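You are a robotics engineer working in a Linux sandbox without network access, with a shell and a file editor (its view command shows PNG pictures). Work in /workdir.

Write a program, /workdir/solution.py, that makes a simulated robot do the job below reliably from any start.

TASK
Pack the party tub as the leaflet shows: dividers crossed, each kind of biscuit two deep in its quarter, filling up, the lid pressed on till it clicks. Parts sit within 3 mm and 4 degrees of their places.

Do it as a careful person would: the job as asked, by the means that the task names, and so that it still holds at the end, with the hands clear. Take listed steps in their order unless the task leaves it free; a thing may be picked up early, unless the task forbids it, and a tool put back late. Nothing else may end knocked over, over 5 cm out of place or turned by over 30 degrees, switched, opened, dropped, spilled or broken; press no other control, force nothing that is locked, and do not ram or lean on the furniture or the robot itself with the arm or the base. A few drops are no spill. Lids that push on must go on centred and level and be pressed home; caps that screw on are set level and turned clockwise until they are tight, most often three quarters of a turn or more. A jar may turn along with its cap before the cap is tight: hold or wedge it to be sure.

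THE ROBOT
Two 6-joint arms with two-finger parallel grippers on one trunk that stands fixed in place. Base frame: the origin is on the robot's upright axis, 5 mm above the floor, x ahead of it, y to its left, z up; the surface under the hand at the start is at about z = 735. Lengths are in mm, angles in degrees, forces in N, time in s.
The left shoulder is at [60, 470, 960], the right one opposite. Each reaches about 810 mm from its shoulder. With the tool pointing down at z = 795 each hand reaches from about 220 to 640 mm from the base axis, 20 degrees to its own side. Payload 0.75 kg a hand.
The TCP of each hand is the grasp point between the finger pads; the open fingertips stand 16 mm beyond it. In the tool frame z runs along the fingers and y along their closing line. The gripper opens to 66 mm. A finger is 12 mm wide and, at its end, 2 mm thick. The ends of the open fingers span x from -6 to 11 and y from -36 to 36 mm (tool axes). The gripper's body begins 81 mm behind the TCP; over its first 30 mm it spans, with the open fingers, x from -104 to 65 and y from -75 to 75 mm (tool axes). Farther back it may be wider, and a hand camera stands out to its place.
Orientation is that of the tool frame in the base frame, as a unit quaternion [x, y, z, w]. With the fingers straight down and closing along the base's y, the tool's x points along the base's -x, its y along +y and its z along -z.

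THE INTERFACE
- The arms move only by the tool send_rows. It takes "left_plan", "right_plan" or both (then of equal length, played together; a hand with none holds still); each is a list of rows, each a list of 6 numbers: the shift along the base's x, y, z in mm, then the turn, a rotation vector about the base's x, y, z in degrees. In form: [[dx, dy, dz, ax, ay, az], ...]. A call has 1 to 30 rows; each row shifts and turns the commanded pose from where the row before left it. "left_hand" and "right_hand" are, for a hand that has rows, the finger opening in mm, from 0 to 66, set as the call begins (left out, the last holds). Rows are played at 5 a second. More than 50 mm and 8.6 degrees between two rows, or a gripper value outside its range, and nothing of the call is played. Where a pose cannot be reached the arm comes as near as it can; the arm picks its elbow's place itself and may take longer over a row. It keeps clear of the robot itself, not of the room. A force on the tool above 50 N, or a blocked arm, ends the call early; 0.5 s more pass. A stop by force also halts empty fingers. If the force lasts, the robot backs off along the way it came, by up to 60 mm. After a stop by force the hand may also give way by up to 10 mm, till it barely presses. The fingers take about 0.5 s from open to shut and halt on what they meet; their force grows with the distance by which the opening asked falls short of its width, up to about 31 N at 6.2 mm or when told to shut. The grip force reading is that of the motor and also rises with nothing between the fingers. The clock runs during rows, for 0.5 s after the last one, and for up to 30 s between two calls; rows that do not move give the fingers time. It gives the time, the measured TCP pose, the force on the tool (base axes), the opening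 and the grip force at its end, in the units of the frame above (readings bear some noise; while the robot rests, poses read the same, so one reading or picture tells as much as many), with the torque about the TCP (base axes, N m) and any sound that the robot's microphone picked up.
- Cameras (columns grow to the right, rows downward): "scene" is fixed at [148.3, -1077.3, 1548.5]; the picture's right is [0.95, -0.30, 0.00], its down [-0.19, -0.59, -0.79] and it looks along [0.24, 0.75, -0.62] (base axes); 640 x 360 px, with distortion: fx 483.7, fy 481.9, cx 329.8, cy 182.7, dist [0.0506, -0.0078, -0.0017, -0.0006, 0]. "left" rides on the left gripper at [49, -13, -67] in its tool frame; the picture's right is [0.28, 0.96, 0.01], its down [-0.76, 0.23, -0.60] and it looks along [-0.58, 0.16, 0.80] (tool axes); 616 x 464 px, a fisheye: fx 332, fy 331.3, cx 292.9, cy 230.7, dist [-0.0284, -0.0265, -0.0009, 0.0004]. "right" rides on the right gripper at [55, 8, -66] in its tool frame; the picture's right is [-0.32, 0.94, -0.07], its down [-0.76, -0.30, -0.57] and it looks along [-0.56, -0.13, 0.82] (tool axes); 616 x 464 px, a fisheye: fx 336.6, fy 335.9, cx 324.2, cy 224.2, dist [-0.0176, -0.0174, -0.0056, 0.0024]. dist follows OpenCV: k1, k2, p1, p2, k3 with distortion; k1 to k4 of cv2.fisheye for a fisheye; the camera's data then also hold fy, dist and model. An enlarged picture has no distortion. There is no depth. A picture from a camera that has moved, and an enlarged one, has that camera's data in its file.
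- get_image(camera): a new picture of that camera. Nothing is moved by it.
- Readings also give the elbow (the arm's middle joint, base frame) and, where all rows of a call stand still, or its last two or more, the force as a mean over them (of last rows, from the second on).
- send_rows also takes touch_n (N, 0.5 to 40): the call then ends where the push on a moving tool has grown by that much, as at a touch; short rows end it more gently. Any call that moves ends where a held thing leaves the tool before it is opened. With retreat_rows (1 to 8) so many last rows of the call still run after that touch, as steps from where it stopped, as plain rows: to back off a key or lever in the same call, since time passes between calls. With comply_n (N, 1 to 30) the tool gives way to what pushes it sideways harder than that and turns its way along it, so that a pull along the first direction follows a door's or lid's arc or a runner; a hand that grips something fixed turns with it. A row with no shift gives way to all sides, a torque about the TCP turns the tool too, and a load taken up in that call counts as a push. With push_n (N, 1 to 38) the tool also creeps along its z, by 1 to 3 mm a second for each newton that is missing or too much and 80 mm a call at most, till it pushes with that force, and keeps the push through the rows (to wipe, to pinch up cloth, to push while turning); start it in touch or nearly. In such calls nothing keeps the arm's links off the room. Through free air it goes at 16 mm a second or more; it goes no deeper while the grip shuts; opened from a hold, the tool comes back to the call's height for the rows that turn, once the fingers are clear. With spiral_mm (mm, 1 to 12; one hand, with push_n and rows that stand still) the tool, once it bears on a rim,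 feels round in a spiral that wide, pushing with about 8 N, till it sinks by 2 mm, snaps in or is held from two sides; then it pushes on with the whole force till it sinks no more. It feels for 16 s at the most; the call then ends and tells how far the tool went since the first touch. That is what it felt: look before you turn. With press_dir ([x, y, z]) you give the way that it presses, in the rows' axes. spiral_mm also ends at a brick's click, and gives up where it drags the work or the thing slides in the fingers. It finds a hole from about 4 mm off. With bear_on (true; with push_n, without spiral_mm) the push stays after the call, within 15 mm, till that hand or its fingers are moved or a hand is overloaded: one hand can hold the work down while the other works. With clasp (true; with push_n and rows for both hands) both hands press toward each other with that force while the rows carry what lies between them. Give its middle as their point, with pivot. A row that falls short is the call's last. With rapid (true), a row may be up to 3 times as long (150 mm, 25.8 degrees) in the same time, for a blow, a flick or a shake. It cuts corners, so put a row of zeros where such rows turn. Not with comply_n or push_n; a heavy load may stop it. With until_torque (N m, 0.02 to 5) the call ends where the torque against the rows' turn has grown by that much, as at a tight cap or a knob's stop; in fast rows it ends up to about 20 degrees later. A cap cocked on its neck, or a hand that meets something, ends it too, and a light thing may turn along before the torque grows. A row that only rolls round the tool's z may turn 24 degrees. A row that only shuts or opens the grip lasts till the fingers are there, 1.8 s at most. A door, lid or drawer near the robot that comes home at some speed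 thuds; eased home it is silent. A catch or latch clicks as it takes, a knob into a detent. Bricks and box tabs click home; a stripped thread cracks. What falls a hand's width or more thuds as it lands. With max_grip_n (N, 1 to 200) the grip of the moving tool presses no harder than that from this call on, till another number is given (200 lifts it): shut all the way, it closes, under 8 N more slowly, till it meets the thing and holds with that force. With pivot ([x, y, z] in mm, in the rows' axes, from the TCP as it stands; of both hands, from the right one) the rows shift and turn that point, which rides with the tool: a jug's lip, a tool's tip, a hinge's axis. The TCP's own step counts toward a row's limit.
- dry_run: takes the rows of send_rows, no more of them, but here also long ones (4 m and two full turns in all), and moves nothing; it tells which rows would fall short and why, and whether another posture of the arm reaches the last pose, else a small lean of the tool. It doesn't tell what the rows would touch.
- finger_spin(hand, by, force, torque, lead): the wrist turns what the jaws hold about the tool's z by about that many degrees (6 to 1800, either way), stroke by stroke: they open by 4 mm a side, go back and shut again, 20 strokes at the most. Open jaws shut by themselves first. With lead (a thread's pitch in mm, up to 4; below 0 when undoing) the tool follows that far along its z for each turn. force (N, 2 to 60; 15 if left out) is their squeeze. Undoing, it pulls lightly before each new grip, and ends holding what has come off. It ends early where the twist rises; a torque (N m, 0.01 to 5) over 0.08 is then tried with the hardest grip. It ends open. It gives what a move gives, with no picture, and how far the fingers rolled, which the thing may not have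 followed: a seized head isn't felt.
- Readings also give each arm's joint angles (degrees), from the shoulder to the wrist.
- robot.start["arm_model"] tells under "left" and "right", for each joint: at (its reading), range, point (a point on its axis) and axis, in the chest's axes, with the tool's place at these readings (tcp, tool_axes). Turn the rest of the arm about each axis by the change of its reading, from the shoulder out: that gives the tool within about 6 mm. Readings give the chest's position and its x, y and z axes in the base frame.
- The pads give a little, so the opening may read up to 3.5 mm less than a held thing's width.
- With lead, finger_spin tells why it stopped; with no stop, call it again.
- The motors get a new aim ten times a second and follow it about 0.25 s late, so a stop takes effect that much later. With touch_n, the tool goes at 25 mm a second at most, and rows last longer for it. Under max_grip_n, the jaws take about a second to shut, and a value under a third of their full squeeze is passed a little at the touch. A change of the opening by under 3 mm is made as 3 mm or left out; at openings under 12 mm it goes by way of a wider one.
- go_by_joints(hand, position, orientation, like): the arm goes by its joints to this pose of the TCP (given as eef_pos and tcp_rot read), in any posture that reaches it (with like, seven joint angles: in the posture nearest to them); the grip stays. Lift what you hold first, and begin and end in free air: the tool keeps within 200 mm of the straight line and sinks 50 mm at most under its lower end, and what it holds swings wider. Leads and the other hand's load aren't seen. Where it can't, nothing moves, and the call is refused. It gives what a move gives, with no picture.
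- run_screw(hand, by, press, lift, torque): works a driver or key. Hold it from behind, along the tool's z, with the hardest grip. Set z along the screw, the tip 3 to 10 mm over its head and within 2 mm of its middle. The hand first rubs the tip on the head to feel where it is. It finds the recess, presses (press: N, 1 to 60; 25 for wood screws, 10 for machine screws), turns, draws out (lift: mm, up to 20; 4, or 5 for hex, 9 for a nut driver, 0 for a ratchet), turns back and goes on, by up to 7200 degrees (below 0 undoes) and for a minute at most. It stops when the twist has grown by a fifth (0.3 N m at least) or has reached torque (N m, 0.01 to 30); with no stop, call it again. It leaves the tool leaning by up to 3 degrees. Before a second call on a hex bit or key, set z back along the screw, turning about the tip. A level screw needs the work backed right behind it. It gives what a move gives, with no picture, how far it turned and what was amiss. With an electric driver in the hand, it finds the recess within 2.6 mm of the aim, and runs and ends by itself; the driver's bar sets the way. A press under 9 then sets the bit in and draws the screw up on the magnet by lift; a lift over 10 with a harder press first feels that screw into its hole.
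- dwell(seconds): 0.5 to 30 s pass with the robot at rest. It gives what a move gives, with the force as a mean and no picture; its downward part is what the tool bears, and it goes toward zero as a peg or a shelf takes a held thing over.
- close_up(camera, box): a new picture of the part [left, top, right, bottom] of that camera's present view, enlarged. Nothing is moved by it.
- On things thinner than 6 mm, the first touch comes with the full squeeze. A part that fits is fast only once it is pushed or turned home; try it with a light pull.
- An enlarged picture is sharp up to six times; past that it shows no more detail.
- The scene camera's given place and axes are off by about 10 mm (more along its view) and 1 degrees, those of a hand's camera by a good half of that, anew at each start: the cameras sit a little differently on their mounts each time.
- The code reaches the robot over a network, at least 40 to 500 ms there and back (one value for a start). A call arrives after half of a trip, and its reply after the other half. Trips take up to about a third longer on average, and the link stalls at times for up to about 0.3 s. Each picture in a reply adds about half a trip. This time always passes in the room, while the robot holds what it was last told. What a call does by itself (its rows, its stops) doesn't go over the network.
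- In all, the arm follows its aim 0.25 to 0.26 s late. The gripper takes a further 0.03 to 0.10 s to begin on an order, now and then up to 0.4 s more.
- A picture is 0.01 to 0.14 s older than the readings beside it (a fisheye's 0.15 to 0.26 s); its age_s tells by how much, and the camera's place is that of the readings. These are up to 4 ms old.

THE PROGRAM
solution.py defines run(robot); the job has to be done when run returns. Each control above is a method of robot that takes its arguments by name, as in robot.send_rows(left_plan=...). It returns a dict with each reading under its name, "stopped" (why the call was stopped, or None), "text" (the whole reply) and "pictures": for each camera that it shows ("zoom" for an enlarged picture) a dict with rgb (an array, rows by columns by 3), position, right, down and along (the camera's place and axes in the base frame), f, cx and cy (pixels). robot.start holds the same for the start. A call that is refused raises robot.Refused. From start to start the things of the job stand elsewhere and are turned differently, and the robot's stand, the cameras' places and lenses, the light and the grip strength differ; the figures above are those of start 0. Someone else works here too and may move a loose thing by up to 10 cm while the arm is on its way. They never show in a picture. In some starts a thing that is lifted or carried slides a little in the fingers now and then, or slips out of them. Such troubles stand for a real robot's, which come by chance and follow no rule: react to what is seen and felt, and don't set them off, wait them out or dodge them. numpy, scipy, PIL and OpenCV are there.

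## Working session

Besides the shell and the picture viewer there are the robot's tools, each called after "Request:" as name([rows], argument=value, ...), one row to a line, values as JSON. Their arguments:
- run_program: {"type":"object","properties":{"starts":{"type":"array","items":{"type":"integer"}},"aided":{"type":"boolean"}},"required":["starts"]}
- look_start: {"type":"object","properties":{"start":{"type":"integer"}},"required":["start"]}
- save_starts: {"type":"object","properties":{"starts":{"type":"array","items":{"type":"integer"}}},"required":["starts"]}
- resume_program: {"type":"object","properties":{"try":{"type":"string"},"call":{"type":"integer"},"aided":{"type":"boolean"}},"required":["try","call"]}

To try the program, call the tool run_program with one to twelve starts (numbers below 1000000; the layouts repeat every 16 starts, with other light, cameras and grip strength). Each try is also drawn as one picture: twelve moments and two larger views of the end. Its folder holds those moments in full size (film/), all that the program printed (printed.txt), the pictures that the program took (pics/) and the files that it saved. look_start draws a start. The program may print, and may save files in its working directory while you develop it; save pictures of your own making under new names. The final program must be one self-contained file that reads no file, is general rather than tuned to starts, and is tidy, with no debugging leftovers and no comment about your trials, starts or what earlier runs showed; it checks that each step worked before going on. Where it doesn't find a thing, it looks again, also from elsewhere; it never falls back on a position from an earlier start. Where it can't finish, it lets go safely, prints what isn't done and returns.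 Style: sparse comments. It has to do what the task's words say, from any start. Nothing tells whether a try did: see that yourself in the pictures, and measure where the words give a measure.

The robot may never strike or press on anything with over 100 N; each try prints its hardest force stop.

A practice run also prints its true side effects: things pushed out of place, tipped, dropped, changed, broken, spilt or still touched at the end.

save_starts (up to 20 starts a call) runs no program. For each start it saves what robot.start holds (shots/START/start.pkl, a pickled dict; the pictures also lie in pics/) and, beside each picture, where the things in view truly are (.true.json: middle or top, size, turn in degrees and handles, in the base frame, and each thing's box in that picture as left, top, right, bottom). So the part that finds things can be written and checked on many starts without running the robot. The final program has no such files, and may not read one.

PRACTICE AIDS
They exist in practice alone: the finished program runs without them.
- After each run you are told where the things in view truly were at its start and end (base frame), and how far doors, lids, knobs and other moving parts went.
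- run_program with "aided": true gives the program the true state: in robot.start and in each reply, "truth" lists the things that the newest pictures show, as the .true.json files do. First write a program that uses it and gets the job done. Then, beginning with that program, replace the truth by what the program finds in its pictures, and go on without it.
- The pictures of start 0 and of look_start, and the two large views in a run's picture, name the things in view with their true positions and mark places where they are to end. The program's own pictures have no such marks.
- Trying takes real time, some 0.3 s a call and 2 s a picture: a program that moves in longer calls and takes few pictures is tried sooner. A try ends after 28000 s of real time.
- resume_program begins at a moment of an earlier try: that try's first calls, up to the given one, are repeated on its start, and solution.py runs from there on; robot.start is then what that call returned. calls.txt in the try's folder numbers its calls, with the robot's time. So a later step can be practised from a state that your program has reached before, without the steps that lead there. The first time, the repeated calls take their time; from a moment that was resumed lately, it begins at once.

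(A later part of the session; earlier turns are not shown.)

```bash
cd /workdir && cat src/g_eyes.py
```

```text
# ---------------------------------------------------------------- finding and following things

class Thing:
    """How a part looks, the convex bodies that hide what is behind it, what it stands on,
    and its play there and in a grip."""

    def __init__(self, shape, pattern, bodies, level, play=(0.5, 0.4), slide=(2.5, 0.5, 2.5, 1, 4, 2)):
        self.shape, self.pattern, self.bodies, self.level = shape, pattern, bodies, level
        self.play, self.slide = spread(25, *play, 10), np.array(slide)


def biscuit(kind=None, channel="colour", play=(4, 3)):
    shape = partial(biscuit_shape, girth=GIRTHS.get(kind, 1.0), channel=channel)
    return Thing(shape, BISCUIT_PATTERN, [np.r_[ring(22, 0, 16), ring(22, BISCUIT_HEIGHT, 16)]], TRAY_FLOOR, play)


def divider(slot, channel):
    bodies = [box((x, x + 38), (-1.5, 1.5), (0, DIVIDER_HEIGHT)) for x in range(-76, 76, 38)]
    return Thing(partial(divider_shape, slot=slot, channel=channel), DIVIDER_PATTERN, bodies, BOARD_TOP,
                 slide=(0.7, 0, 2.5, 0, 5, 0))


def kind_of(name):
    return name.split()[0]


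GIRTHS = dict(zip(KINDS, (0.99, 1.003, 1.014, 0.993)))
SLOTS = {"lower divider": 1, "upper divider": -1}
TUB = Thing(tub_shape, TUB_PATTERN, [], 0.0, (0.1, 0.1))
LID_BODIES = [KNOB] + [box((x, x + 54), (LID_PANE_HALF, LID_HALF), (3, 10)) @ R.T for R in SIDES for x in (-81, -27, 27)]
LID = Thing(lid_shape, LID_PATTERN, LID_BODIES, BOARD_TOP)
FALLEN_LID = Thing(lid_shape, LID_PATTERN, LID_BODIES, 22.0, (18, 12))


class Eyes:
    """Takes pictures and feeds what they show to the filter."""

    def __init__(self, robot, world, arms):
        self.robot, self.world, self.arms = robot, world, arms
        self.things = {}
        self.loose = set()
        self.serial = itertools.count(1)
        self.lenses = {camera: View(picture, camera) for camera, picture in robot.start["pictures"].items()}

    def calibrate(self, side, view):
        """Finds where a hand's camera truly sits from the outline of the fingers."""
        def shape(eye):
            return finger_shape(eye, self.arms[side].opening)

        T = self.world.pose(side, view.camera)
        pieces = apply(T, shape(inverse(T)[:3, 3])[0][1])
        inward = 3 * edge_normals(view.project(pieces))
        shifts = np.array(list(itertools.product(range(-20, 21), range(-20, 21), range(-21, 22, 3))), float)
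        pixels = view.project(pieces[:, 0] + shifts[:, None])
        light = np.minimum(view.channels["light"], 1.2)
        score = np.nansum(sample(light, pixels - inward) - sample(light, pixels + inward), 1)
        fit = self.world.fit(view, side, shape, shifted(T, shifts[score.argmax()]), 2.5)
        if fit.share > 0.7:
            self.world.accept(view, side, fit)
        return fit.share > 0.7

    def take(self, camera, points=None):
        """A new picture, enlarged round these points of the base frame where that helps."""
        lens, picture = self.lenses[camera], None
        if points is not None:
            pixels = lens.project(apply(inverse(self.world.pose(lens.camera)), points))
            low, high = np.clip(pixels.min(0), 0, lens.size), np.clip(pixels.max(0), 0, lens.size)
            if 20 < (high - low).min() and (high - low).max() < 430:
                box = [int(v) for v in np.r_[low, high]]
                picture = self.robot.close_up(camera=camera, box=box)["pictures"]["zoom"]
        if picture is None:
            picture = self.robot.get_image(camera=camera)["pictures"][camera]
        return View(picture, camera)

    def look(self, camera, points=None):
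        """A new picture with the robot masked."""
        return self.mask(self.take(camera, points))

    def mask(self, view):
        for side, arm in self.arms.items():
            T = self.world.pose(side, view.camera)
            for finger in (-1, 1):
                taper = np.concatenate([finger_corners(arm.opening, finger, length) for length in (15, 30, 45, 60)])
                for part in (taper, knuckle_corners(arm.opening, finger)):
                    view.hidden += view.patch(apply(T, part), 3)
        black = ((view.channels["light"] < 0.5) & (view.channels["colour"] < 0.45)).astype(np.float32)
        view.hidden += cv2.dilate(cv2.erode(black, np.ones((7, 7), np.uint8)), np.ones((11, 11), np.uint8))
        return view

    def candidates(self, view, thing, centre, radius, count):
        world = self.world
        base = world.pose("table")[2, 3] + thing.level * world.scale
        return thing.pattern.search(view, world.pose(view.camera), base, world.scale, centre, radius, count)

    def stand(self, name, thing, T):
        """Enters a thing as standing upright at about this place."""
        local = inverse(self.world.pose("table")) @ T
        anchor = frame(rot_z(yaw_of(local)), [*local[:2, 3], thing.level * self.world.scale])
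        self.things[name] = thing
        self.world.link(name, "table", anchor, thing.play)

    def placed(self, view, fit):
        """The pose of a fit in the base frame."""
        return self.world.pose(view.camera) @ frame(fit.pose[:3, :3], fit.pose[:3, 3] * self.world.scale)

    def trial(self, view, thing, T, reach=7.0):
        """Fits a thing near this pose without any change to what is known."""
        self.stand("trial", thing, T)
        return self.world.fit(view, "trial", thing.shape, reach=reach)

    def adopt(self, view, name, thing, T, share=0.6, count=22, reach=7.0):
        """Enters a thing afresh if the picture shows it near this pose."""
        fit = self.trial(view, thing, T, reach)
        good = fit.share >= share and fit.count >= count and fit.surprise < 5
        if good:
            self.stand(name, thing, T)
            self.world.accept(view, name, fit)
        return good

    def refit(self, view, name, start=None, reach=None):
        """Fits a known thing, beginning where it is thought to be or at this pose in the base frame."""
        if start is not None:
            start = inverse(self.world.pose(view.camera)) @ start
            start[:3, 3] /= self.world.scale
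        return self.world.fit(view, name, self.things[name].shape, start, reach)

    def best_fit(self, view, name, starts, reach=2.5):
        return max((self.refit(view, name, T, reach) for T in starts), key=lambda fit: fit.support - fit.surprise)

    def believe(self, view, name, fit, share, count):
        good = fit.share >= share and fit.count >= count and fit.surprise < 5
        if good:
            self.world.accept(view, name, fit)
        return good

    def track(self, view, name, share=0.6, count=16, start=None):
        """Refines a thing that is about where it is thought to be."""
        return self.believe(view, name, self.refit(view, name, start, None if start is None else 6.0), share, count)

    def track_held(self, view, arm):
        """Refines what a hand holds, which may have slid or swung between the fingers."""
        world, name, grip = self.world, arm.held, arm.side + " grip"
        world.fade(grip, 1.0, 0.05 * self.things[name].slide)
        firm, cov = self.refit(view, name), world.cov.copy()
        world.fade(grip, 1.0, self.things[name].slide)
        starts = [world.pose(grip) @ frame(rot_y(swing)) @ world.pose(name, grip) for swing in (0, -5, 5, -11, 11)]
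        slid = self.best_fit(view, name, starts)
        starts = [shifted(self.placed(view, slid), shift * world.pose(grip)[:3, 0]) for shift in range(-4, 5, 2)]
        slid = self.best_fit(view, name, starts, 1.3)
        seen = slid.support - slid.surprise > firm.support + 2.5 and self.believe(view, name, slid, 0.6, 14)
        if not seen:
            world.cov = cov
            seen = self.believe(view, name, firm, 0.5, 10) or self.track_swung(view, name, grip)
        view.hidden += self.patch(view, name)
        return seen

    def track_swung(self, view, name, grip):
        """Looks for a held thing that has been knocked far round between the fingers."""
        world = self.world
        (side, anchor), mean, cov = world.links[grip], world.mean.copy(), world.cov.copy()

        def swung(angle):
            world.link(grip, side, anchor @ frame(rot_y(angle)), self.things[name].slide)
            return self.refit(view, name, reach=6.0)

        if self.believe(view, name, swung(max(range(-60, 61, 6), key=lambda angle: swung(angle).support)), 0.7, 20):
            return True
        world.links[grip], world.mean, world.cov = (side, anchor), mean, cov
        return False

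    def patch(self, view, name):
        """A mask of what a thing covers in a picture."""
        T = self.world.pose(name, view.camera)
        return sum(view.patch(apply(T, body * self.world.scale), 2) for body in self.things[name].bodies)

    def track_tub(self, view, contents, rim=True):
        """Refines the tub's pose from its own outline and those of its contents, as one body."""
        world = self.world
        parts = [(self.things[name].shape, world.expect(name, "tub")[0]) for name in ["tub"] * rim + contents]

        def shape(eye):
            return [(channel, apply(T, pieces), np.hypot(roughness, 0.2)) for part, T in parts
                    for channel, pieces, roughness in part(apply(inverse(T), eye))]

        fit = max((world.fit(view, "tub", shape, reach=reach) for reach in (2.0, 4.5, 9.0)), key=lambda fit: fit.support)
        return self.believe(view, "tub", fit, 0.5, 14)

    def find(self, view, name):
        """Tracks the tub or the lid, and searches round its place if it is not there."""
        if self.track(view, name, share=0.68):
            return True
        thing, last = self.things[name], self.world.pose(name)
        for _, T in self.candidates(view, thing, last[:3, 3], 130, 3):
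            T = frame(rot_z(yaw_of(last) + wrap(yaw_of(T) - yaw_of(last), 90)), T[:3, 3])
            if self.track(view, name, 0.65, 22, T) or any(
                    self.adopt(view, name, thing, T, 0.7, 30, reach) for reach in (7.0, 18.0)):
                return True
        return False

    def within(self, name, point, margin=0.0):
        """Whether a point lies over or under the tub or the lid."""
        return (name in self.things and abs(apply(inverse(self.world.pose(name)), point)[:2]).max()
                < TUB_HALF * self.world.scale + margin)

    def in_tub(self, point, margin=0.0):
        return self.within("tub", point, margin)

    def of_kind(self, kind):
        return sorted(name for name in self.loose if kind_of(name) == kind)

    def notice_biscuits(self, view, play=(4, 3)):
        """Brings the list of biscuits outside the tub up to date. Returns those that the picture shows."""
        camera, seen = self.world.pose(view.camera), []
        for score, T in self.candidates(view, biscuit(), camera[:3, 3], 420, 24):
            if score < 0.6 or self.in_tub(T[:3, 3]):
                continue
            fit = self.trial(view, biscuit(play=play), T)
            kind, T = biscuit_kind(view, fit.pose), frame(p=self.placed(view, fit)[:3, 3])
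            if kind is None or fit.share < 0.7 or fit.count < 24:
                continue
            distances = {name: norm(self.world.pose(name)[:2, 3] - T[:2, 3]) for name in self.of_kind(kind)}
            name = min(distances, key=distances.get, default=None)
            if name is None or distances[name] > 36:
                name = f"{kind} biscuit {next(self.serial)}"
            if name not in seen and (name in self.loose and self.track(view, name, start=T)
                                     or self.adopt(view, name, biscuit(kind, play=play), T)):
                self.loose.add(name)
                seen.append(name)
        for name in self.loose - set(seen):
            colour = visible(view, view.channels["colour"], self.world.pose(name, view.camera), ring(14, 8, 12))
            if (colour < 0.3).mean() > 0.9 and not self.in_tub(self.world.pose(name)[:3, 3]):
                self.loose.remove(name)
        return seen

    def blobs(self, view, kind, known, centre, radius):
        """The likeliest places for a biscuit of this kind other than the known ones."""
        steps = np.arange(-radius, radius, 3.0)
        grid = np.dstack(np.meshgrid(centre[0] + steps, centre[1] + steps, self.world.pose("table")[2, 3] + 15))
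        image = kind_mask(view.rgb, kind)
        for name in known:
            image = np.minimum(image, 1 - self.patch(view, name))
        solid = np.nan_to_num(visible(view, image, inverse(self.world.pose(view.camera)), grid))
        score = ndimage.gaussian_filter(solid, 4) - 1.5 * ndimage.gaussian_filter(solid, 12)
        peaks = (score == ndimage.maximum_filter(score, 15)) & (score > 0.1)
        return grid[peaks][np.argsort(-score[peaks])][:2]

    def fit_strays(self, shots, kind, centre):
        """The poses in the tub's frame of the biscuits of a kind that lie anyhow near a point.
        Each shot is a picture and the tub's pose as seen from its camera."""
        k = self.world.scale
        inside, centre = self.in_tub(centre), apply(inverse(self.world.pose("tub")), centre) / k
        disc = np.mgrid[-70:70:2.0, -70:70:2.0].reshape(2, -1).T
        places = np.mgrid[-51:52:3, -51:52:3, 6:55:3].reshape(3, -1).T + centre * [1, 1, 0]
        rays, backing = [], 0
        for view, T in shots:
            eye, dough = inverse(T)[:3, 3] / k, kind_mask(view.rgb, kind)
            # another kind may cover this one
            votes = dough - (1 - dough) * (1 - 0.7 * np.max([kind_mask(view.rgb, other) for other in KINDS], 0))
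            points = centre + disc[norm(disc) < 70] @ upright_on(unit(centre - eye))[:, :2].T
            rays.append(np.c_[points, unit(points - eye), np.nan_to_num(visible(view, votes, T, points * k))])
            backing += np.nan_to_num(visible(view, ndimage.grey_closing(dough, 41), T, places * k), nan=0.5)
        points, directions, votes = np.split(np.concatenate(rays), (3, 6), 1)
        depths = -points[:, :2] / directions[:, :2]
        met = points[:, None] + depths[..., None] * directions[:, None]
        depths[(abs(met[..., :2]).max(2) > DIVIDER_HALF) | (met[..., 2] > TUB_FLOOR + DIVIDER_HEIGHT)] = np.inf
        lines = Sightlines(points, directions, votes[:, 0], TUB_FLOOR if inside else -2)
        guesses = lines.explain(places[backing > backing.max() - 1.2], (depths.min(1), np.zeros(len(points), bool)))
        self.report = lines.report
        return [frame(upright_on(guess[3:]), k * (guess[:3] - BISCUIT_HEIGHT / 2 * guess[3:])) for guess in guesses]

    def biscuit_gap(self, name, points):
        """How far the nearest of these points is outside a biscuit."""
        k = self.world.scale
        local = apply(inverse(self.world.pose(name)), points) - k * BISCUIT_MIDDLE
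        return np.maximum(norm(local[:, :2]) - k * BISCUIT_RADIUS, abs(local[:, 2]) - k * BISCUIT_HEIGHT / 2).min()

    def divider_lines(self, view, centre, radius):
        """Poses of what may be upright dividers, unsure along their length."""
        world, lines = self.world, []
        base = world.pose("table")[2, 3] + BOARD_TOP * world.scale
        for pattern, least, most in ((DIVIDER_PATTERN, 0.55, 2), (RIDGE_PATTERN, 0.65, 4)):
            for score, T in pattern.search(view, world.pose(view.camera), base, world.scale, centre, radius, 14):
                if (score > least and len(lines) < most
                        and not any(self.within(name, T[:3, 3], 2) for name in ("tub", "lid"))
                        and all(abs(apply(inverse(other), T[:3, 3])[1]) > 12 for other in lines)):
                    lines.append(T)
        return lines

    def identify_divider(self, view, centre, name):
        """Enters the divider if the picture shows its slot. Tells whether it does."""
        options = []
        for T in self.divider_lines(view, centre, 110):
            fit = self.trial(view, divider(0, "pale"), T, 5.0)
            scores = slot_scores(view, fit.pose)
            score, shift = scores[SLOTS[name]]
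            if fit.share > 0.45 and score > max(1.2, scores[-SLOTS[name]][0]):
                options.append((score, self.placed(view, fit) @ frame(p=(shift * self.world.scale, 0, 0))))
        return any(self.adopt(view, name, divider(SLOTS[name], "pale"), T, 0.55, 20, 2.5)
                   for _, T in sorted(options, key=lambda option: -option[0]))

    def clutter(self, view, points):
        """How much edge or colour the picture shows at points of the base frame, from 0 to 1; NaN if unseen."""
        light = np.log(view.channels["light"])
        edges = cv2.morphologyEx(cv2.blur(light, (3, 3)), cv2.MORPH_GRADIENT, np.ones((3, 3), np.uint8))
        image = np.clip(np.maximum(edges / 0.2 - 0.25, view.channels["colour"] / 0.3 - 1), 0, 1)
        return visible(view, image, inverse(self.world.pose(view.camera)), points)

    def read_leaflet(self, side):
        """The kinds in the order of the quarters, if this camera sees them drawn behind the tub."""
        tub = self.world.pose("tub")
        camera = inverse(self.world.pose(side + " camera"))
        up, across = np.mgrid[420:30:-1, 450:-450:-1]
        plane = apply(tub, np.dstack([300 + 0.57 * up, across, 0.82 * up]))

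        def read(view, points):
            return drawn_order(np.nan_to_num(visible(view, view.rgb, camera, points), nan=0.5))

        score, _, (row, column) = read(self.look(side), plane)
        if score < 0.04:
            return None
        panel = plane[max(row - 55, 0):row + 55, max(column - 55, 0):column + 55]
        score, order, _ = read(self.take(side, panel[::10, ::10].reshape(-1, 3)), panel)
        return order if score > 0.15 else None
```

```bash
cd /workdir && cat src/c_shapes.py src/d_world.py src/f_arm.py
```

```text
# ---------------------------------------------------------------- shapes
# Sizes are those of a tub 160 mm wide; the scale of the set at hand is estimated from the pictures.
# Each shape has its origin in the middle of its foot and gives the outline seen from an eye.

TUB_HALF, TUB_FOOT_HALF, TUB_HEIGHT, TUB_FLOOR = 80.0, 75.1, 46.8, 3.3
DIVIDER_HALF, DIVIDER_HEIGHT = 76.15, 34.0
LID_HALF, LID_PANE_HALF, LID_RIM, LID_SEAT = 80.9, 68.85, 9.8, 39.6
KNOB_TOP = 31.9
KNOB = np.r_[ring(16.2, 10.5, 16), ring(11.8, KNOB_TOP, 16)]
BISCUIT_RADIUS, BISCUIT_HEIGHT, FILLING_RADIUS = 20.65, 12.0, 8.95
BOARD_TOP, TRAY_FLOOR = 8.0, 3.6
BISCUIT_MIDDLE = BISCUIT_HEIGHT / 2 * UP
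# the lowest corners of the gripper's body and camera, in the tool's frame
HAND_CORNERS = np.array([[x, side * y, z] for side in (-1, 1) for x, y, z in (
    (-106, 35, -79), (-70, 35, -79), (-35, 77, -79), (35, 77, -79), (72, 32, -56), (24, 55, -31), (-24, 55, -31))])
SIDES = [rot_z(90 * i) for i in range(4)]


def box(xs, ys, zs):
    """Points along the long (x) edges of a box."""
    return np.array(list(itertools.product(np.linspace(*xs, 5), ys, zs)), float)


def tub_shape(eye):
    pieces = []
    for R in SIDES:
        x, _, z = eye @ R
        band = abs(TUB_FOOT_HALF + (x - TUB_FOOT_HALF) * TUB_HEIGHT / z - TUB_HALF)
        if x < TUB_HALF or band > 5:
            down = [TUB_FOOT_HALF - TUB_HALF, 0, -TUB_HEIGHT]
            pieces.append(line([TUB_HALF, -70, TUB_HEIGHT], [TUB_HALF, 70, TUB_HEIGHT], unit(np.array(down)), 10) @ R.T)
            if band > 5:
                pieces.append(line([TUB_FOOT_HALF, -66, 1.7], [TUB_FOOT_HALF, 66, 1.7], -unit(np.array(down)), 8) @ R.T)
    return [("tint", np.concatenate(pieces), 0.3)]


def divider_shape(eye, slot, channel):
    """slot is 1 for the divider slotted from above, -1 for the other, 0 for the long edges alone."""
    h, end, face = DIVIDER_HEIGHT, DIVIDER_HALF, np.copysign(1.5, eye[1])
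    slant = abs(eye[1]) / np.hypot(eye[1], eye[2])
    count, roughness = (7, 0.25) if eye[2] > 130 else (14, 0.15)
    edges, ends, cut = [], [], []
    for s in (-1, 1):
        low = 0 if abs(eye[1]) > 1.5 else h
        edges.append(line([5 * s, -face, h], [(end - 4) * s, -face, h], [0, face, 0], count))
        edges.append(line([5 * s, face, low], [(end - 6) * s, face, low], [0, -face, 0], count))
        if channel == "any" and slant > 0.11:
            edges.append(line([5 * s, face, h], [(end - 4) * s, face, h], [0, face, 0], count))
        if eye[0] * s < end:
            ends += 2 * [line([end * s, -1, h], [end * s, 1, h], [-s, 0, 0], 1)]
        if slant > 0.12:
            ends.append(line([end * s, face, h / 2], [end * s, face, h - 3], [-s, 0, 0], 2))
        if slant > 0.06:
            cut.append(line([1.7 * s, face, 17 + slot], [1.7 * s, face, 17 + 13 * slot], [s, 0, 0], 3))
        if slot > 0 and eye[0] * s > -0.1 * eye[2]:
            x, z = (3.4, h) if eye[0] * s > 0.42 * (eye[2] - h) else (1.7, h - 4)
            cut += 2 * [line([x * s, -1.2, z], [x * s, 1.2, z], [s, 0, 0], 1)]
        elif slot > 0:
            cut.append(line([1.7 * s, -face, 24], [1.7 * s, -face, 30], [s, 0, 0], 2))
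    marks = [("any", np.concatenate(pieces), rough) for pieces, rough in ((ends, 0.4), (cut, 0.12)) if pieces and slot]
    return [(channel, np.concatenate(edges), roughness)] + marks


def round_outline(points, eye):
    """Pieces along the silhouette of a convex body."""
    middle = points.mean(0)
    return np.concatenate([line(points[i], points[j], 0.1 * (middle - (points[i] + points[j]) / 2), 1)
                           for i, j in silhouette(points, eye)])


def lid_shape(eye):
    pieces = []
    for R in SIDES:
        x = (eye @ R)[0]
        if x < LID_HALF:
            pieces.append(line([LID_HALF, -72, 9.3], [LID_HALF, 72, 9.3], [-1, 0, 0], 10) @ R.T)
        pieces.append(line([LID_PANE_HALF, -64, 10.1], [LID_PANE_HALF, 64, 10.1], [1, 0, 0], 10) @ R.T)
    return [("red", np.concatenate(pieces), 0.2), ("red", round_outline(KNOB, eye), 0.35)]


def biscuit_shape(eye, girth, channel):
    body = np.r_[ring(BISCUIT_RADIUS * girth, 1.0, 24), ring(BISCUIT_RADIUS * girth, 8.8, 24)]
    outline = [(channel, round_outline(body, eye), 0.7)]
    if unit(eye)[2] > 0.45:
        outline.append(("any", round_outline(ring(FILLING_RADIUS * girth, 9.5, 16), eye), 0.35))
    return outline


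def finger_corners(opening, side, length=40.0):
    """The tapered end of a finger, in the tool's frame."""
    return np.array([[x + dx * h, side * (opening / 2 + y + (dy + twist * front) * h), 16 - h]
                     for h in (0, length)
                     for front, (x, dx) in enumerate(((-1.47, -0.36), (8.38, 0.2)))
                     for y, dy, twist in ((-0.05, 0.101, 0.01), (1.95, 0.425, 0.016))])


def knuckle_corners(opening, side):
    return np.array([[x, side * (opening / 2 + y), z]
                     for half, inner, outer, z in ((16, 4, 18, -22), (20, 4, 32, -29), (24, 6, 34, -44))
                     for x in (-half, half) for y in (inner, outer)])


def finger_points(opening):
    """Points along the edges of both fingers and across their tips."""
    tips, roots = np.moveaxis([finger_corners(opening, side, 54).reshape(2, 4, 3) for side in (-1, 1)], 1, 0)
    return np.r_[np.linspace(tips, roots, 37).reshape(-1, 3), np.linspace(tips[:, :2], tips[:, 2:], 5).reshape(-1, 3)]


def finger_shape(eye, opening):
    pieces = []
    for side in (-1, 1):
        corners = finger_corners(opening, side)
        for i, j in silhouette(corners, eye):
            a, b = corners[i], corners[j]
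            if min(i, j) < 4 and norm(b - a) > 4:
                pieces.append(line(a + unit(b - a), b - unit(b - a), 0.2 * (corners.mean(0) - (a + b) / 2),
                                   8 if norm(b - a) > 20 else 3))
    return [("dark", np.concatenate(pieces), 0.03)]
# ---------------------------------------------------------------- kinematics

SHOULDERS = {"left": np.array([60.0, 470.0, 960.0]), "right": np.array([60.0, -470.0, 960.0])}
JOINT_SIGNS = {"left": np.array([-1, 1, 1, -1, 1, -1]), "right": np.ones(6)}
UPPER_ARM, FOREARM, HAND = np.array([59.55, 0.0, 300.0]), 300.0, 199.8


def forward(side, q):
    R = rot_z(q[0]) @ rot_y(q[1])
    p = SHOULDERS[side] + R @ UPPER_ARM
    R = R @ rot_y(q[2])
    p = p + R[:, 2] * FOREARM
    R = R @ rot_z(q[3]) @ rot_y(q[4]) @ rot_z(q[5])
    return frame(R, p + R[:, 2] * HAND)


def wrist_of(side, T):
    return T[:3, 3] - HAND * T[:3, 2] - SHOULDERS[side]


def backward(side, T):
    """Joint angles, elbow up, for a tool pose."""
    wrist, upper = wrist_of(side, T), norm(UPPER_ARM)
    crank = np.arctan2(UPPER_ARM[0], UPPER_ARM[2])
    bend = np.arccos(np.clip((wrist @ wrist - upper ** 2 - FOREARM ** 2) / (2 * upper * FOREARM), -1, 1))
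    lean = np.arctan2(norm(wrist[:2]), wrist[2]) - np.arctan2(FOREARM * np.sin(bend), upper + FOREARM * np.cos(bend))
    arm = np.degrees([np.arctan2(wrist[1], wrist[0]), lean - crank, bend + crank])
    M = (rot_z(arm[0]) @ rot_y(arm[1] + arm[2])).T @ T[:3, :3]
    hand = [np.arctan2(M[1, 2], M[0, 2]), np.arccos(np.clip(M[2, 2], -1, 1)), np.arctan2(M[2, 1], -M[2, 0])]
    return np.r_[arm, np.degrees(hand)]


def read_joints(reply, side):
    """The joint readings, refined by the finer reading of the tool's pose."""
    q = np.delete(np.array(reply[side + "_joint angles"], float), 2) * JOINT_SIGNS[side]
    pose = forward(side, q)
    read = frame(Rotation.from_quat(reply[side + "_tcp_rot"]).as_matrix(), reply[side + "_eef_pos"])
    weight = np.repeat([0.5, 0.85], 3)
    jacobian = np.array([difference(forward(side, q + 0.01 * e), pose) * weight / 0.01 for e in np.eye(6)])
    return q + np.linalg.solve(jacobian @ jacobian.T + np.eye(6), jacobian @ (difference(read, pose) * weight))


# ---------------------------------------------------------------- where things are

def spread(across, up, tilt, turn):
    return np.array([across, across, up, tilt, tilt, turn], float)


ARM_WANDER = spread(1.1, 1.0, 0.3, 0.2)


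class World:
    """A Kalman filter over the errors of the arms and cameras, the parts' scale and the things' poses."""

    def __init__(self, start):
        self.mean, self.cov, self.slots, self.links = np.zeros(0), np.zeros((0, 0)), {}, {}
        self.joints = {side: read_joints(start, side) for side in SHOULDERS}
        self.declare("scale", [0.05])
        self.link("table", None, frame(p=(0, 0, 738)), spread(0, 10, 0.1, 0))
        self.link("scene camera", None, given_pose(start["pictures"]["scene"]), spread(12, 12, 1, 1))
        for side in SHOULDERS:
            self.declare(side + " joints", [1.2, 1.5, 1.5, 2.5, 2.5, 2.5, 4, 4, 4])
            self.declare(side, ARM_WANDER)
            mount = inverse(forward(side, self.joints[side])) @ given_pose(start["pictures"][side])
            self.link(side + " camera", side, mount, spread(6, 6, 0.45, 0.45))

    def __getitem__(self, name):
        return self.mean[self.slots[name]]

    def declare(self, name, deviations):
        """Starts a block of the state afresh, at zero."""
        if name not in self.slots:
            self.slots[name] = np.arange(len(deviations)) + len(self.mean)
            self.mean = np.pad(self.mean, (0, len(deviations)))
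            self.cov = np.pad(self.cov, (0, len(deviations)))
        self.fade(name, 0.0, deviations)

    def fade(self, name, keep, deviations):
        slot = self.slots[name]
        self.mean[slot] *= keep
        self.cov[slot] *= keep
        self.cov[:, slot] *= keep
        self.cov[slot, slot] += np.square(deviations)

    def link(self, name, parent, anchor, deviations):
        self.links[name] = parent, anchor
        self.declare(name, deviations)

    def moved(self, side, joints):
        keep = np.exp(-norm(joints - self.joints[side]) / 60)
        self.fade(side, keep, ARM_WANDER * np.sqrt(1 - keep ** 2))
        self.joints[side] = joints

    @property
    def scale(self):
        return 1 + self["scale"][0]

    def pose(self, name, seen_from=None):
        if seen_from is not None:
            return inverse(self.pose(seen_from)) @ self.pose(name)
        if name is None:
            return np.eye(4)
        if name in SHOULDERS:
            error = self[name + " joints"]
            return nudged(shifted(forward(name, self.joints[name] + error[:6]), error[6:]), self[name])
        parent, anchor = self.links[name]
        return self.pose(parent) @ nudged(anchor, self[name])

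    def joints_for(self, side, T):
        """The readings at which the tool truly has this pose."""
        error = self[side + " joints"]
        return backward(side, shifted(nudged(T, -self[side]), -error[6:])) - error[:6]

    def chain(self, name):
        if name in SHOULDERS:
            return [name, name + " joints"]
        return [] if name is None else [name] + self.chain(self.links[name][0])

    def expect(self, name, seen_from):
        """A relative pose, shrunk to the shapes' size, and its derivative by the state."""
        def relative():
            T = self.pose(name, seen_from)
            return T if name in SHOULDERS else frame(T[:3, :3], T[:3, 3] / self.scale)

        pose, jacobian = relative(), np.zeros((6, len(self.mean)))
        for block in {"scale"} | (set(self.chain(name)) ^ set(self.chain(seen_from))):
            for i in self.slots[block]:
                self.mean[i] += 1e-4
                jacobian[:, i] = difference(relative(), pose) / 1e-4
                self.mean[i] -= 1e-4
        return pose, jacobian

    def doubt(self, name, seen_from):
        """Standard deviations of a relative pose."""
        _, jacobian = self.expect(name, seen_from)
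        return np.sqrt(np.diag(jacobian @ self.cov @ jacobian.T))

    def fit(self, view, name, shape, start=None, reach=None):
        expected, jacobian = self.expect(name, view.camera)
        cov = jacobian @ self.cov @ jacobian.T + np.diag(np.square(spread(0.1, 0.1, 0.03, 0.03)))
        if reach is None:
            reach = np.clip(2.5 * np.sqrt(cov[0, 0] + cov[1, 1]), 2.0, 12.0)
        return Fit(view, shape, expected if start is None else start, expected, cov, reach)

    def accept(self, view, name, fit):
        expected, jacobian = self.expect(name, view.camera)
        cross = self.cov @ jacobian.T
        gain = cross @ np.linalg.inv(np.eye(6) + fit.information @ jacobian @ cross)
        self.mean -= gain @ (fit.information @ difference(expected, fit.pose) + fit.pull)
        self.cov -= gain @ fit.information @ cross.T
        self.cov = (self.cov + self.cov.T) / 2
# ---------------------------------------------------------------- moving an arm

REACH = 580.0
PLATFORM_FRONT, PLATFORM_HALF, PLATFORM_TOP = 175.0, 605.0, 835.0
TREMOR = np.array([0.08, 0.12, 0.16, 0.16, 0.15, 0.16])
COMPLIANCE = np.array([0, 0.011, 0.0073, 0, 0, 0])
FINGERTIP = np.array([3.4, 0.0, 16.0])


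def pointing(heading, pitch=0.0, roll=0.0):
    """The tool pointing down with its camera looking along the heading, the fingers pitched that way."""
    return rot_z(heading) @ rot_y(180 - pitch) @ rot([roll, 0, 0])


def tips_at(R, point):
    return frame(R, point - R @ FINGERTIP)


class Arm:
    """Friction makes each joint trail its command by some slack, so the command leads by as much."""

    def __init__(self, robot, world, side):
        self.robot, self.world, self.side = robot, world, side
        self.reply = robot.start
        self.clicked = False
        self.held = None
        self.command = self.joints - self.sag(self.joints)
        self.friction = np.array([0.13, 1.22, 0.37, 0.12, 0.25, 0.16])
        # for each joint, the covariance of its command and its friction
        self.cov = np.array([np.diag([0.1, (0.2 * f) ** 2]) for f in self.friction])

    @property
    def joints(self):
        return self.world.joints[self.side]

    @property
    def pose(self):
        return self.world.pose(self.side)

    @property
    def tips(self):
        return apply(self.pose, FINGERTIP)

    @property
    def opening(self):
        return self.reply[self.side + "_opening"]

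    def bearing(self, point):
        x, y = (point - SHOULDERS[self.side])[:2]
        return np.degrees(np.arctan2(y, x))

    def reaches(self, T):
        q = self.world.joints_for(self.side, T)
        T = forward(self.side, q)
        wrist, body = wrist_of(self.side, T), apply(T, [0, 0, -95])
        front, half = (177, 350) if body[2] > 940 else (216, PLATFORM_HALF + 35)
        clear = body[0] > front + max(50 * abs(T[0, 1]), -36 * T[0, 0]) or abs(body[1]) > half
        return (clear and 130 < norm(wrist[:2]) and norm(wrist) < REACH
                and abs(q[3]) < 80 and 6 < q[4] < 120 and abs(q[5]) < 165)

    def barrier(self, *poses):
        """An endless cost unless the arm reaches all these poses."""
        return 0 if all(self.reaches(T) for T in poses) else np.inf

    def load(self, q):
        return norm(wrist_of(self.side, forward(self.side, q))[:2]) / 500

    def slack(self, q):
        return self.friction * [1, 0.3 + 0.7 * self.load(q), 1, 1, 1, 1]

    def sag(self, q):
        return np.array([0, 1.42 * self.load(q), max(1.1 * np.sin(np.radians(q[1] + q[2])) - 0.58, 0), 0, 0, 0])

    def send(self, rows, opening=None, **options):
        options[self.side + "_plan"] = np.round(rows, 4).tolist()
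        if opening is not None:
            options[self.side + "_hand"] = float(np.clip(opening, 0, 66))
        self.reply = self.robot.send_rows(**options)
        self.clicked |= any(word in str(self.reply.get("heard")) for word in ("snap", "click"))
        for side in SHOULDERS:
            self.world.moved(side, read_joints(self.reply, side))
        return self.reply

    def follow(self, path, in_touch=False, **options):
        """Plays joint waypoints. Returns why the move was stopped, if it was."""
        q, run, commands = self.joints, np.zeros(6), [self.command]
        for target in path:
            step = target - q
            step *= (step * run > 0) | (abs(step) > 0.6 * TREMOR)
            run = np.where(run * step < 0, step, run + step)
            q = q + step
            commands.append(target - self.sag(target) + np.sign(run) * self.slack(target))
        rows = []
        for a, b in zip(commands, commands[1:]):
            row = difference(forward(self.side, b), forward(self.side, a))
            parts = int(max(norm(row[:3]) / 48, norm(row[3:]) / 8.3)) + 1
            rows += [row / parts] * parts
        rows += [np.zeros(6)] * 2
        for i in range(0, len(rows), 30):
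            if self.send(rows[i:i + 30], **options)["stopped"]:
                self.forget_command()
                return self.reply["stopped"]
        self.cov[:, 0, 0] += TREMOR ** 2 * (0.06 + norm(commands[-1] - self.command) / 100)
        self.command = commands[-1]
        if not in_touch:
            self.learn(np.sign(run) * ((run + self.joints - q) * np.sign(run) > TREMOR))
        return None

    def learn(self, dragged):
        slack = self.slack(self.joints)
        lead = self.command - self.joints + self.sag(self.joints)
        for j in range(6):
            way = dragged[j] or np.sign(lead[j]) * (abs(lead[j]) > slack[j])
            if way:
                effect = np.array([-1.0, way * slack[j] / self.friction[j]])
                gain = self.cov[j] @ effect / (effect @ self.cov[j] @ effect + TREMOR[j] ** 2)
                change = gain * (lead[j] - way * slack[j])
                self.command[j] += change[0]
                self.friction[j] = max(self.friction[j] + change[1], 0.02)
                self.cov[j] -= np.outer(gain, effect @ self.cov[j])

    def forget_command(self):
        self.command = self.joints - self.sag(self.joints)
        self.cov[:, 0, 0] = 4.0

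    def glide(self, *poses, step=30.0, **options):
        """Moves along straight lines through these poses."""
        path = [self.joints]
        for T in poses:
            start, goal = path[-1], self.world.joints_for(self.side, T)
            A, B = forward(self.side, start), forward(self.side, goal)
            turn = max(norm(difference(B, A)[3:]), abs(goal[5] - start[5]) / 1.5)
            count = int(max(norm(B[:3, 3] - A[:3, 3]) / step, turn / 7.5)) + 1
            for t in np.arange(1, count + 1) / count:
                q = backward(self.side, frame(unit(((1 - t) * A + t * B)[:3, :3].T).T, ((1 - t) * A + t * B)[:3, 3]))
                path.append(np.r_[q[:5], (1 - t) * start[5] + t * goal[5]])
        return self.follow(path[1:], **options)

    def miss(self, T, lever=40.0, upright=0.5):
        """How far the tool is from a pose, in mm, counting turns at the end of a lever."""
        error = difference(T, self.pose)
        return norm(np.r_[error[:2], upright * error[2], lever * np.radians(error[3:])])

    def go(self, *poses, within=None, lever=40.0, upright=0.5, **options):
        """Glides through the poses and, if asked, corrects until it is near enough to the last one."""
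        stopped = self.glide(*poses, **options)
        for attempt in range(10):
            if stopped:
                raise Failed(f"the {self.side} arm was stopped: {stopped}")
            if within is None or self.miss(poses[-1], lever, upright) < within + 0.04 * attempt ** 2:
                return
            stopped = self.glide(poses[-1])
        raise Failed(f"the {self.side} arm did not get to its place")

    def grip(self, opening, force=None):
        options = {} if force is None else {"max_grip_n": force}
        self.send(np.zeros((4, 6)), opening, **options)
        return self.opening

    def press(self, force):
        """Bears straight down from where the tool is, loading only the joints that carry the force."""
        q = self.joints
        drop = np.array([forward(self.side, q)[2, 3] - forward(self.side, q + 0.01 * e)[2, 3] for e in np.eye(6)])
        strain = force * drop / 0.01 * COMPLIANCE
        goal = q - self.sag(q) + strain + np.clip(strain, 0, self.slack(q)) * [0, 1, 0, 0, 0, 0]
        row = difference(forward(self.side, goal), forward(self.side, self.command))
        self.command = goal
        if self.send([row / 6] * 6 + [np.zeros(6)] * 4)["stopped"]:
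            self.forget_command()
```

```bash
cd /workdir && cat src/b_view.py && sed -n 100,225p src/e_search.py
```

```text
# ---------------------------------------------------------------- pictures

def given_pose(picture):
    u, _, vt = np.linalg.svd(np.c_[picture["right"], picture["down"], picture["along"]])
    return frame(u @ vt, picture["position"])


class View:
    """A picture, its lens, and colour channels in which a wanted edge is a step of about 1."""

    def __init__(self, picture, camera):
        self.camera = camera + " camera"
        self.focal = np.array([picture["f"], picture.get("fy", picture["f"])], float)
        self.centre = np.array([picture["cx"], picture["cy"]], float)
        self.fisheye = picture.get("model") == "fisheye"
        self.dist = picture.get("dist")

        rgb = cv2.GaussianBlur(np.asarray(picture["rgb"], np.float32), (0, 0), 0.7) + 4
        some = rgb[::4, ::4].reshape(-1, 3)
        paleness = some.min(1) * (some.max(1) < 245)
        some = some[paleness >= np.percentile(paleness, 72)]
        self.rgb = rgb / np.median(some, 0)
        self.size = np.array(rgb.shape[1::-1])
        self.hidden = np.zeros(rgb.shape[:2], np.float32)
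        r, g, b = cv2.split(self.rgb)
        light = (r + g + b) / 3
        self.channels = {
            "light": light / 0.4,
            "dark": -light / 0.4,
            "shine": np.log(light) / 0.2,
            "tint": np.clip(np.log((b + g) / (2 * r)), -0.12, 0.12) / 0.03,
            "red": (r + b - 2 * g) / (light + 0.03),
            "pale": -(r - b) / (r + b + 0.03) / 0.25,
            "colour": np.sqrt(((r - g) ** 2 + (g - b) ** 2 + (b - r) ** 2) / 2) / (light + 0.05) / 0.35,
        }
        murky = (light < 0.3) | (self.channels["colour"] > 0.6)
        self.murky = cv2.dilate(murky.astype(np.float32), np.ones((5, 5), np.uint8))

    def project(self, points):
        """Pixels of points in the camera's frame."""
        x, y, z = np.moveaxis(np.asarray(points, float), -1, 0)
        d = self.dist
        if self.fisheye:
            r = np.hypot(x, y) + 1e-9
            t = np.arctan2(r, z)
            t2 = np.minimum(t, 1.2) ** 2
            gain = t * (1 + t2 * (d[0] + t2 * (d[1] + t2 * (d[2] + t2 * d[3])))) / r
            x, y = x * gain, y * gain
        else:
            x, y = x / np.maximum(z, 1.0), y / np.maximum(z, 1.0)
            if d is not None:
                r2 = np.minimum(x * x + y * y, 2.0)
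                gain = 1 + r2 * (d[0] + r2 * (d[1] + r2 * d[4]))
                x, y = (x * gain + 2 * d[2] * x * y + d[3] * (r2 + 2 * x * x),
                        y * gain + d[2] * (r2 + 2 * y * y) + 2 * d[3] * x * y)
        return np.stack([x, y], -1) * self.focal + self.centre

    def cover(self, channel):
        return self.hidden + self.murky if channel == "tint" else self.hidden

    def patch(self, points, margin):
        """A mask of the convex outline of these camera-frame points."""
        mask = np.zeros_like(self.hidden)
        if points[:, 2].min() > 5:
            hull = cv2.convexHull(np.clip(self.project(points), -5000, 5000).astype(np.int32))
            cv2.fillConvexPoly(mask, hull, 1.0)
            cv2.polylines(mask, [hull], True, 1.0, 2 * margin)
        return mask


def sample(image, pixels):
    """Values of the image at these pixels, NaN outside it."""
    grid = np.clip(pixels, -9, 9999).reshape(len(pixels), -1, 2).astype(np.float32)
    values = cv2.remap(image, grid, None, cv2.INTER_LINEAR, borderMode=cv2.BORDER_CONSTANT,
                       borderValue=(np.nan,) * 3)
    return values.reshape(pixels.shape[:-1] + image.shape[2:])


# ---------------------------------------------------------------- fitting outlines
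# An outline is a list of (channel, pieces, roughness in mm). A piece of edge is three points:
# its middle, its end, and a point on the side where the channel is higher.

def line(start, end, side, count):
    start, end = np.asarray(start, float), np.asarray(end, float)
    middle = start + (np.arange(count)[:, None] + 0.5) / count * (end - start)
    return np.stack([middle, middle + (end - start) / (2 * count), middle + side], 1)


def ring(radius, z, count):
    angle = np.arange(count) * 2 * np.pi / count
    return np.c_[radius * np.cos(angle), radius * np.sin(angle), np.full(count, z)]


def silhouette(points, eye):
    """Index pairs of the edges that bound the convex hull of the points as seen from the eye."""
    rays = unit(points - eye)
    rays = rays @ upright_on(unit(rays.mean(0)))
    flat = rays[:, :2] / np.maximum(rays[:, 2:], 0.05)
    order = cv2.convexHull(flat.astype(np.float32), returnPoints=False).ravel()
    return list(zip(order, np.roll(order, -1)))


def edge_normals(pixels):
    normal = unit((pixels[:, 1] - pixels[:, 0])[:, ::-1] * [1, -1])
    return normal * np.where(((pixels[:, 2] - pixels[:, 0]) * normal).sum(1) < 0, -1, 1)[:, None]


def find_edges(view, channel, pieces, reach):
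    """Searches across each piece (camera frame) for its step: pixels, normals, seen and found flags."""
    pixels = view.project(pieces)
    along, normal = pixels[:, 1] - pixels[:, 0], edge_normals(pixels)
    offsets = np.arange(-np.ceil(reach) - 3, np.ceil(reach) + 3.1, 0.5)
    grid = (pixels[:, 0, None, None] + offsets[None, :, None, None] * normal[:, None, None]
            + np.linspace(-1, 1, 9)[None, None, :, None] * along[:, None, None])
    blocked = ndimage.maximum_filter1d(~(sample(view.cover(channel), grid).max(2) < 0.5), 7, axis=1)
    colours = np.nan_to_num(sample(view.rgb, grid).mean(2))
    slopes = 7 * ndimage.gaussian_filter1d(colours, 2.0, order=1, axis=1, mode="nearest")
    steps = norm(slopes) / 0.2
    if channel != "any":
        profile = np.nan_to_num(sample(view.channels[channel], grid).mean(2))
        # a divider is pale like the table, and a biscuit may lie on another of its kind
        steps = np.maximum(7 * ndimage.gaussian_filter1d(profile, 2.4, order=1, axis=1, mode="nearest"),
                           0.6 * np.tanh(steps) * (channel in ("pale", "kind")))

    def peak(strength, weight):
        crest = (strength >= np.roll(strength, 1, 1)) & (strength >= np.roll(strength, -1, 1))
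        score = strength * weight * crest * ~blocked * (abs(offsets) <= reach + 0.5)
        best = np.clip(score.argmax(1), 5, len(offsets) - 6)
        low, top, high = (strength[rows, best + i] for i in (-1, 0, 1))
        fine = np.clip(0.25 * (low - high) / np.minimum(low - 2 * top + high, -1e-9), -0.5, 0.5)
        return best, offsets[best] + fine, top * (score[rows, best] > 0)

    rows = np.arange(len(pieces))
    best, offset, height = peak(steps, np.exp(-0.5 * (offsets / reach) ** 2))
    if channel != "tint":
        # colour ratios put a blurred edge too far into its darker side
        contrast = colours[rows, best + 5] - colours[rows, best - 5]
        _, exact, sharp = peak((slopes * contrast[:, None]).sum(2), abs(offsets - offset[:, None]) <= 2)
        offset = np.where(sharp > 0.01, exact, offset)
    seen = ~blocked[:, len(offsets) // 2]
    return pixels[:, 0] + offset[:, None] * normal, normal, seen, seen & (height > 0.25)


class Fit:
    """The pose, in the camera's frame, that lays a shape's outline on the picture's edges."""

    def __init__(self, view, shape, start, expected, spread, reach):
        stiffness = np.linalg.inv(spread)
        self.pose = start
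        while True:
            outline = shape(inverse(self.pose)[:3, 3])
            points = np.concatenate([pieces[:, 0] for _, pieces, _ in outline])
            roughness = np.concatenate([np.full(len(pieces), rough) for _, pieces, rough in outline])
            placed = apply(self.pose, points)
            moves = np.stack([view.project(placed + 0.1 * e) - view.project(placed) for e in np.eye(3)], 2) * 10
            inside = (abs(view.project(placed) / view.size - 0.5) < 0.5).all(1)
            per_mm = np.median(np.sqrt((moves[inside] ** 2).sum((1, 2)) / 2)) if inside.any() else 1.0
            search = np.clip(reach * per_mm, 2.0, 40.0)
            edges = [find_edges(view, c, apply(self.pose, p), search) for c, p, _ in outline]
            pixels, normals, seen, found = (np.concatenate(column) for column in zip(*edges))
            gradient = np.einsum("ni,nij->nj", normals, moves)
            noise = np.hypot(0.35, roughness * norm(gradient))
            jacobian = np.c_[gradient, np.radians(np.cross(placed - self.pose[:3, 3], gradient))]
            # neighbouring pieces share their errors
            weight = found / noise ** 2 * min(1.0, 24 / max(found.sum(), 1))
            for _ in range(5):
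                miss = ((view.project(apply(self.pose, points)) - pixels) * normals).sum(1) * found
                robust = weight / (1 + (miss / np.maximum(1.5 * noise, search / 4)) ** 2)
                self.information = jacobian.T @ (jacobian * robust[:, None])
                self.pull = jacobian.T @ (robust * miss)
                step = -np.linalg.solve(self.information + stiffness,
                                        self.pull + stiffness @ difference(self.pose, expected))
                self.pose = nudged(self.pose, step)
                self.pull += self.information @ step
            if reach < 0.8:
                break
            reach *= 0.65
        self.points, self.seen = points, seen
        self.matched = found & (abs(miss) < 2.5 * noise)
        self.count = int(self.matched.sum())
        self.support = float((found / (1 + (miss / (1.5 * noise)) ** 2)).sum())
        self.share = self.count / max(seen.sum(), 1)
        away = difference(self.pose, expected)
        self.surprise = float(np.sqrt(away @ stiffness @ away))
    red, green, _ = np.log(filling / body)
    if strength < 0.18:
        return None
    if green < -0.15 and -140 < hue < -48:
        return "pandan" if hue < -91 else "butter"
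    if red > 0.55 and -70 < hue < 5:
        return "chocolate"
    return "strawberry" if green > 0.2 and -15 < hue < 45 else None


class Sightlines:
    """Rays from several pictures, and for each how much it speaks for a biscuit's dough (1) or against it (-1).
    A guess at a biscuit is its middle and the normal out of its filling."""

    def __init__(self, points, directions, votes, floor):
        self.points, self.directions, self.votes, self.floor = np.float32(points), np.float32(directions), votes, floor
        self.random = np.random.default_rng(0)

    def cast(self, guesses, every=1, swell=0.0):
        """For each guess and ray: how far along the ray the biscuit is met, and whether dough shows there."""
        points, directions = self.points[::every], self.directions[::every]
        middle, normal = np.split(np.float32(guesses), 2, 1)
        height = normal @ points.T - (normal * middle).sum(1, keepdims=True)
        climb = normal @ directions.T + 1e-6
        a = 1.0001 - climb ** 2
        b = (points * directions).sum(1) - middle @ directions.T - height * climb
        c = norm(points) ** 2 - 2 * middle @ points.T + norm(middle)[:, None] ** 2 - height ** 2
        through, half = -height / climb, (5.3 + swell) / abs(climb)
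        depth, top = np.clip(-b / a, through - half, through + half), through + 4.5 / climb
        hit = c + depth * (2 * b + a * depth) < (BISCUIT_RADIUS + swell) ** 2
        filling = (climb < 0) & (c + top * (2 * b + a * top) < FILLING_RADIUS ** 2)
        return np.where(hit, depth, np.inf), hit & ~filling

    def gain(self, guesses, scene, every=1, swell=0.0):
        """How many more votes are explained when a biscuit is added to a scene of (depths, dough)."""
        depth, dough = self.cast(guesses, every, swell)
        change = (depth < scene[0][::every]) * (dough - np.float32(scene[1][::every]))
        return change @ self.votes[::every] * every

    def added(self, guess, scene):
        (depth,), (dough,) = self.cast([guess])
        return np.minimum(depth, scene[0]), np.where(depth < scene[0], dough, scene[1])

    def search(self, guesses, scene, other=None, steps=(6, 5, 4, 3, 2.2, 1.5, 1, 0.6, 0.4)):
        """Breeds the best guess from these, beside another biscuit."""
        scene = scene if other is None else self.added(other, scene)
        for step in steps:
            lowest = guesses[:, 2] - BISCUIT_RADIUS * norm(guesses[:, 3:5]) - BISCUIT_HEIGHT / 2 * abs(guesses[:, 5])
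            score = self.gain(guesses, scene, 7 if step > 2 else 1) - 15 * np.maximum(self.floor - 1.5 - lowest, 0)
            if other is not None:
                apart = guesses[:, :3] - other[:3]
                axial = np.maximum(abs(apart @ other[3:]), abs((apart * guesses[:, 3:]).sum(1)))
                score -= 15 * np.maximum(np.minimum(BISCUIT_HEIGHT - 1 - axial, 38 - norm(apart)), 0)
            best = guesses[np.argsort(-score)[:int(8 * step) + 3]]
            children = np.repeat(best, 14, 0)
            children += self.random.normal(0, step, children.shape) * np.repeat([0.6, 0.05], 3)
            guesses = np.r_[best, np.c_[children[:, :3], unit(children[:, 3:])]]
        return best[0]

    def explain(self, places, scene):
        """The one or two biscuits with their middles near these places that the votes call for, if any."""
        def fresh(*kept):
            normals = unit(self.random.normal(size=(1200, 3)) * [1, 1, 2.5])
            return np.vstack([*kept, np.c_[self.random.choice(places, 1200), normals]])

        def worth(guess, other, swell=0.0):
            return self.gain([guess], scene if other is None else self.added(other, scene), 1, swell)[0] / 800

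        single = first = self.search(fresh(), scene)
        second = self.search(fresh(), scene, first)
        for _ in range(2):
            first = self.search(fresh(first), scene, second)
            second = self.search(fresh(second), scene, first)
        pairs = [(first, second), (second, first)]
        if worth(first, None) + worth(second, first) < worth(single, None) + 0.1:
            pairs = [(single, None)]
        self.report = [(worth(guess, None), worth(guess, other), worth(guess, other, 5)) for guess, other in pairs]
        # a large patch of the same colour would gain by swelling
        return [guess for guess, other in pairs if worth(guess, None) > 0.3 and worth(guess, other, 5) < worth(guess, other) - 0.1]


def slot_scores(view, T):
    """For a divider known only by its long edges: {slot: (score, shift of its middle along it)}."""
    along = np.arange(-140, 140.1, 0.5)
    face = np.copysign(1.5, inverse(T)[1, 3])

    def profile(channel, y, z):
        points = np.c_[along, np.full(len(along), y), np.full(len(along), z)]
        values = ndimage.convolve1d(visible(view, view.channels[channel], T, points), np.ones(3) / 3)
        return lambda shift: np.roll(values, -int(round(2 * shift)))

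    def vote(values, most):
        return np.clip(np.nan_to_num(values) / most, 0, 1)

    def gap(channel, y, z, most):
        at = profile(channel, y, z)
        return vote(np.minimum(at(-5), at(5)) - at(0), most)

    top = profile("light", 0, DIVIDER_HEIGHT)
    ends = sum(vote(top(s * (DIVIDER_HALF - 3)) - top(s * (DIVIDER_HALF + 3)), 0.3) for s in (-1, 1))
    slots = {1: gap("pale", -face / 2, DIVIDER_HEIGHT, 0.4) + gap("light", 0, DIVIDER_HEIGHT, 0.4),
             -1: gap("pale", face, 3, 0.4) + gap("pale", face, 9, 0.4)}
    scores = {slot: ndimage.gaussian_filter1d(ends / 2 + slots[slot] - slots[-slot] / 2, 2) * (abs(along) < 55)
              for slot in slots}
    return {slot: (score.max(), along[score.argmax()]) for slot, score in scores.items()}


def drawn_order(sheet):
    """Finds four different biscuits drawn round a point of a flattened leaflet: score, kinds, (row, column)."""
    hue, strength = hue_of(sheet)
    paper = ndimage.uniform_filter(ndimage.maximum_filter(sheet.min(2), 31), 31)
    bright = sheet.max(2) > 0.55 * paper
    marks = {"pandan": (-140 < hue) & (hue < -88) & (strength > 0.2),
             "butter": (-88 < hue) & (hue < -42) & (strength > 0.28) & bright,
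             "chocolate": (-70 < hue) & (hue < -5) & (strength > 0.12) & (strength < 0.9) & ~bright,
             "strawberry": (-15 < hue) & (hue < 45) & (strength > 0.18) & (strength < 0.75) & bright}
    marks = {kind: ndimage.maximum_filter(ndimage.gaussian_filter(mark.astype(float), 6), 5)
             for kind, mark in marks.items()}
    results = []
    for radius in (19, 23, 28):
        shifts = np.round(radius * np.c_[-np.sin(DRAWN_ANGLES), np.cos(DRAWN_ANGLES)]).astype(int)
        at = [{kind: np.roll(mark, -shift, (0, 1)) for kind, mark in marks.items()} for shift in shifts]
        for order in itertools.permutations(KINDS):
            score = np.min([place[kind] for place, kind in zip(at, order)], 0)
            results.append((score.max(), order, np.unravel_index(score.argmax(), score.shape)))
    return max(results)
```

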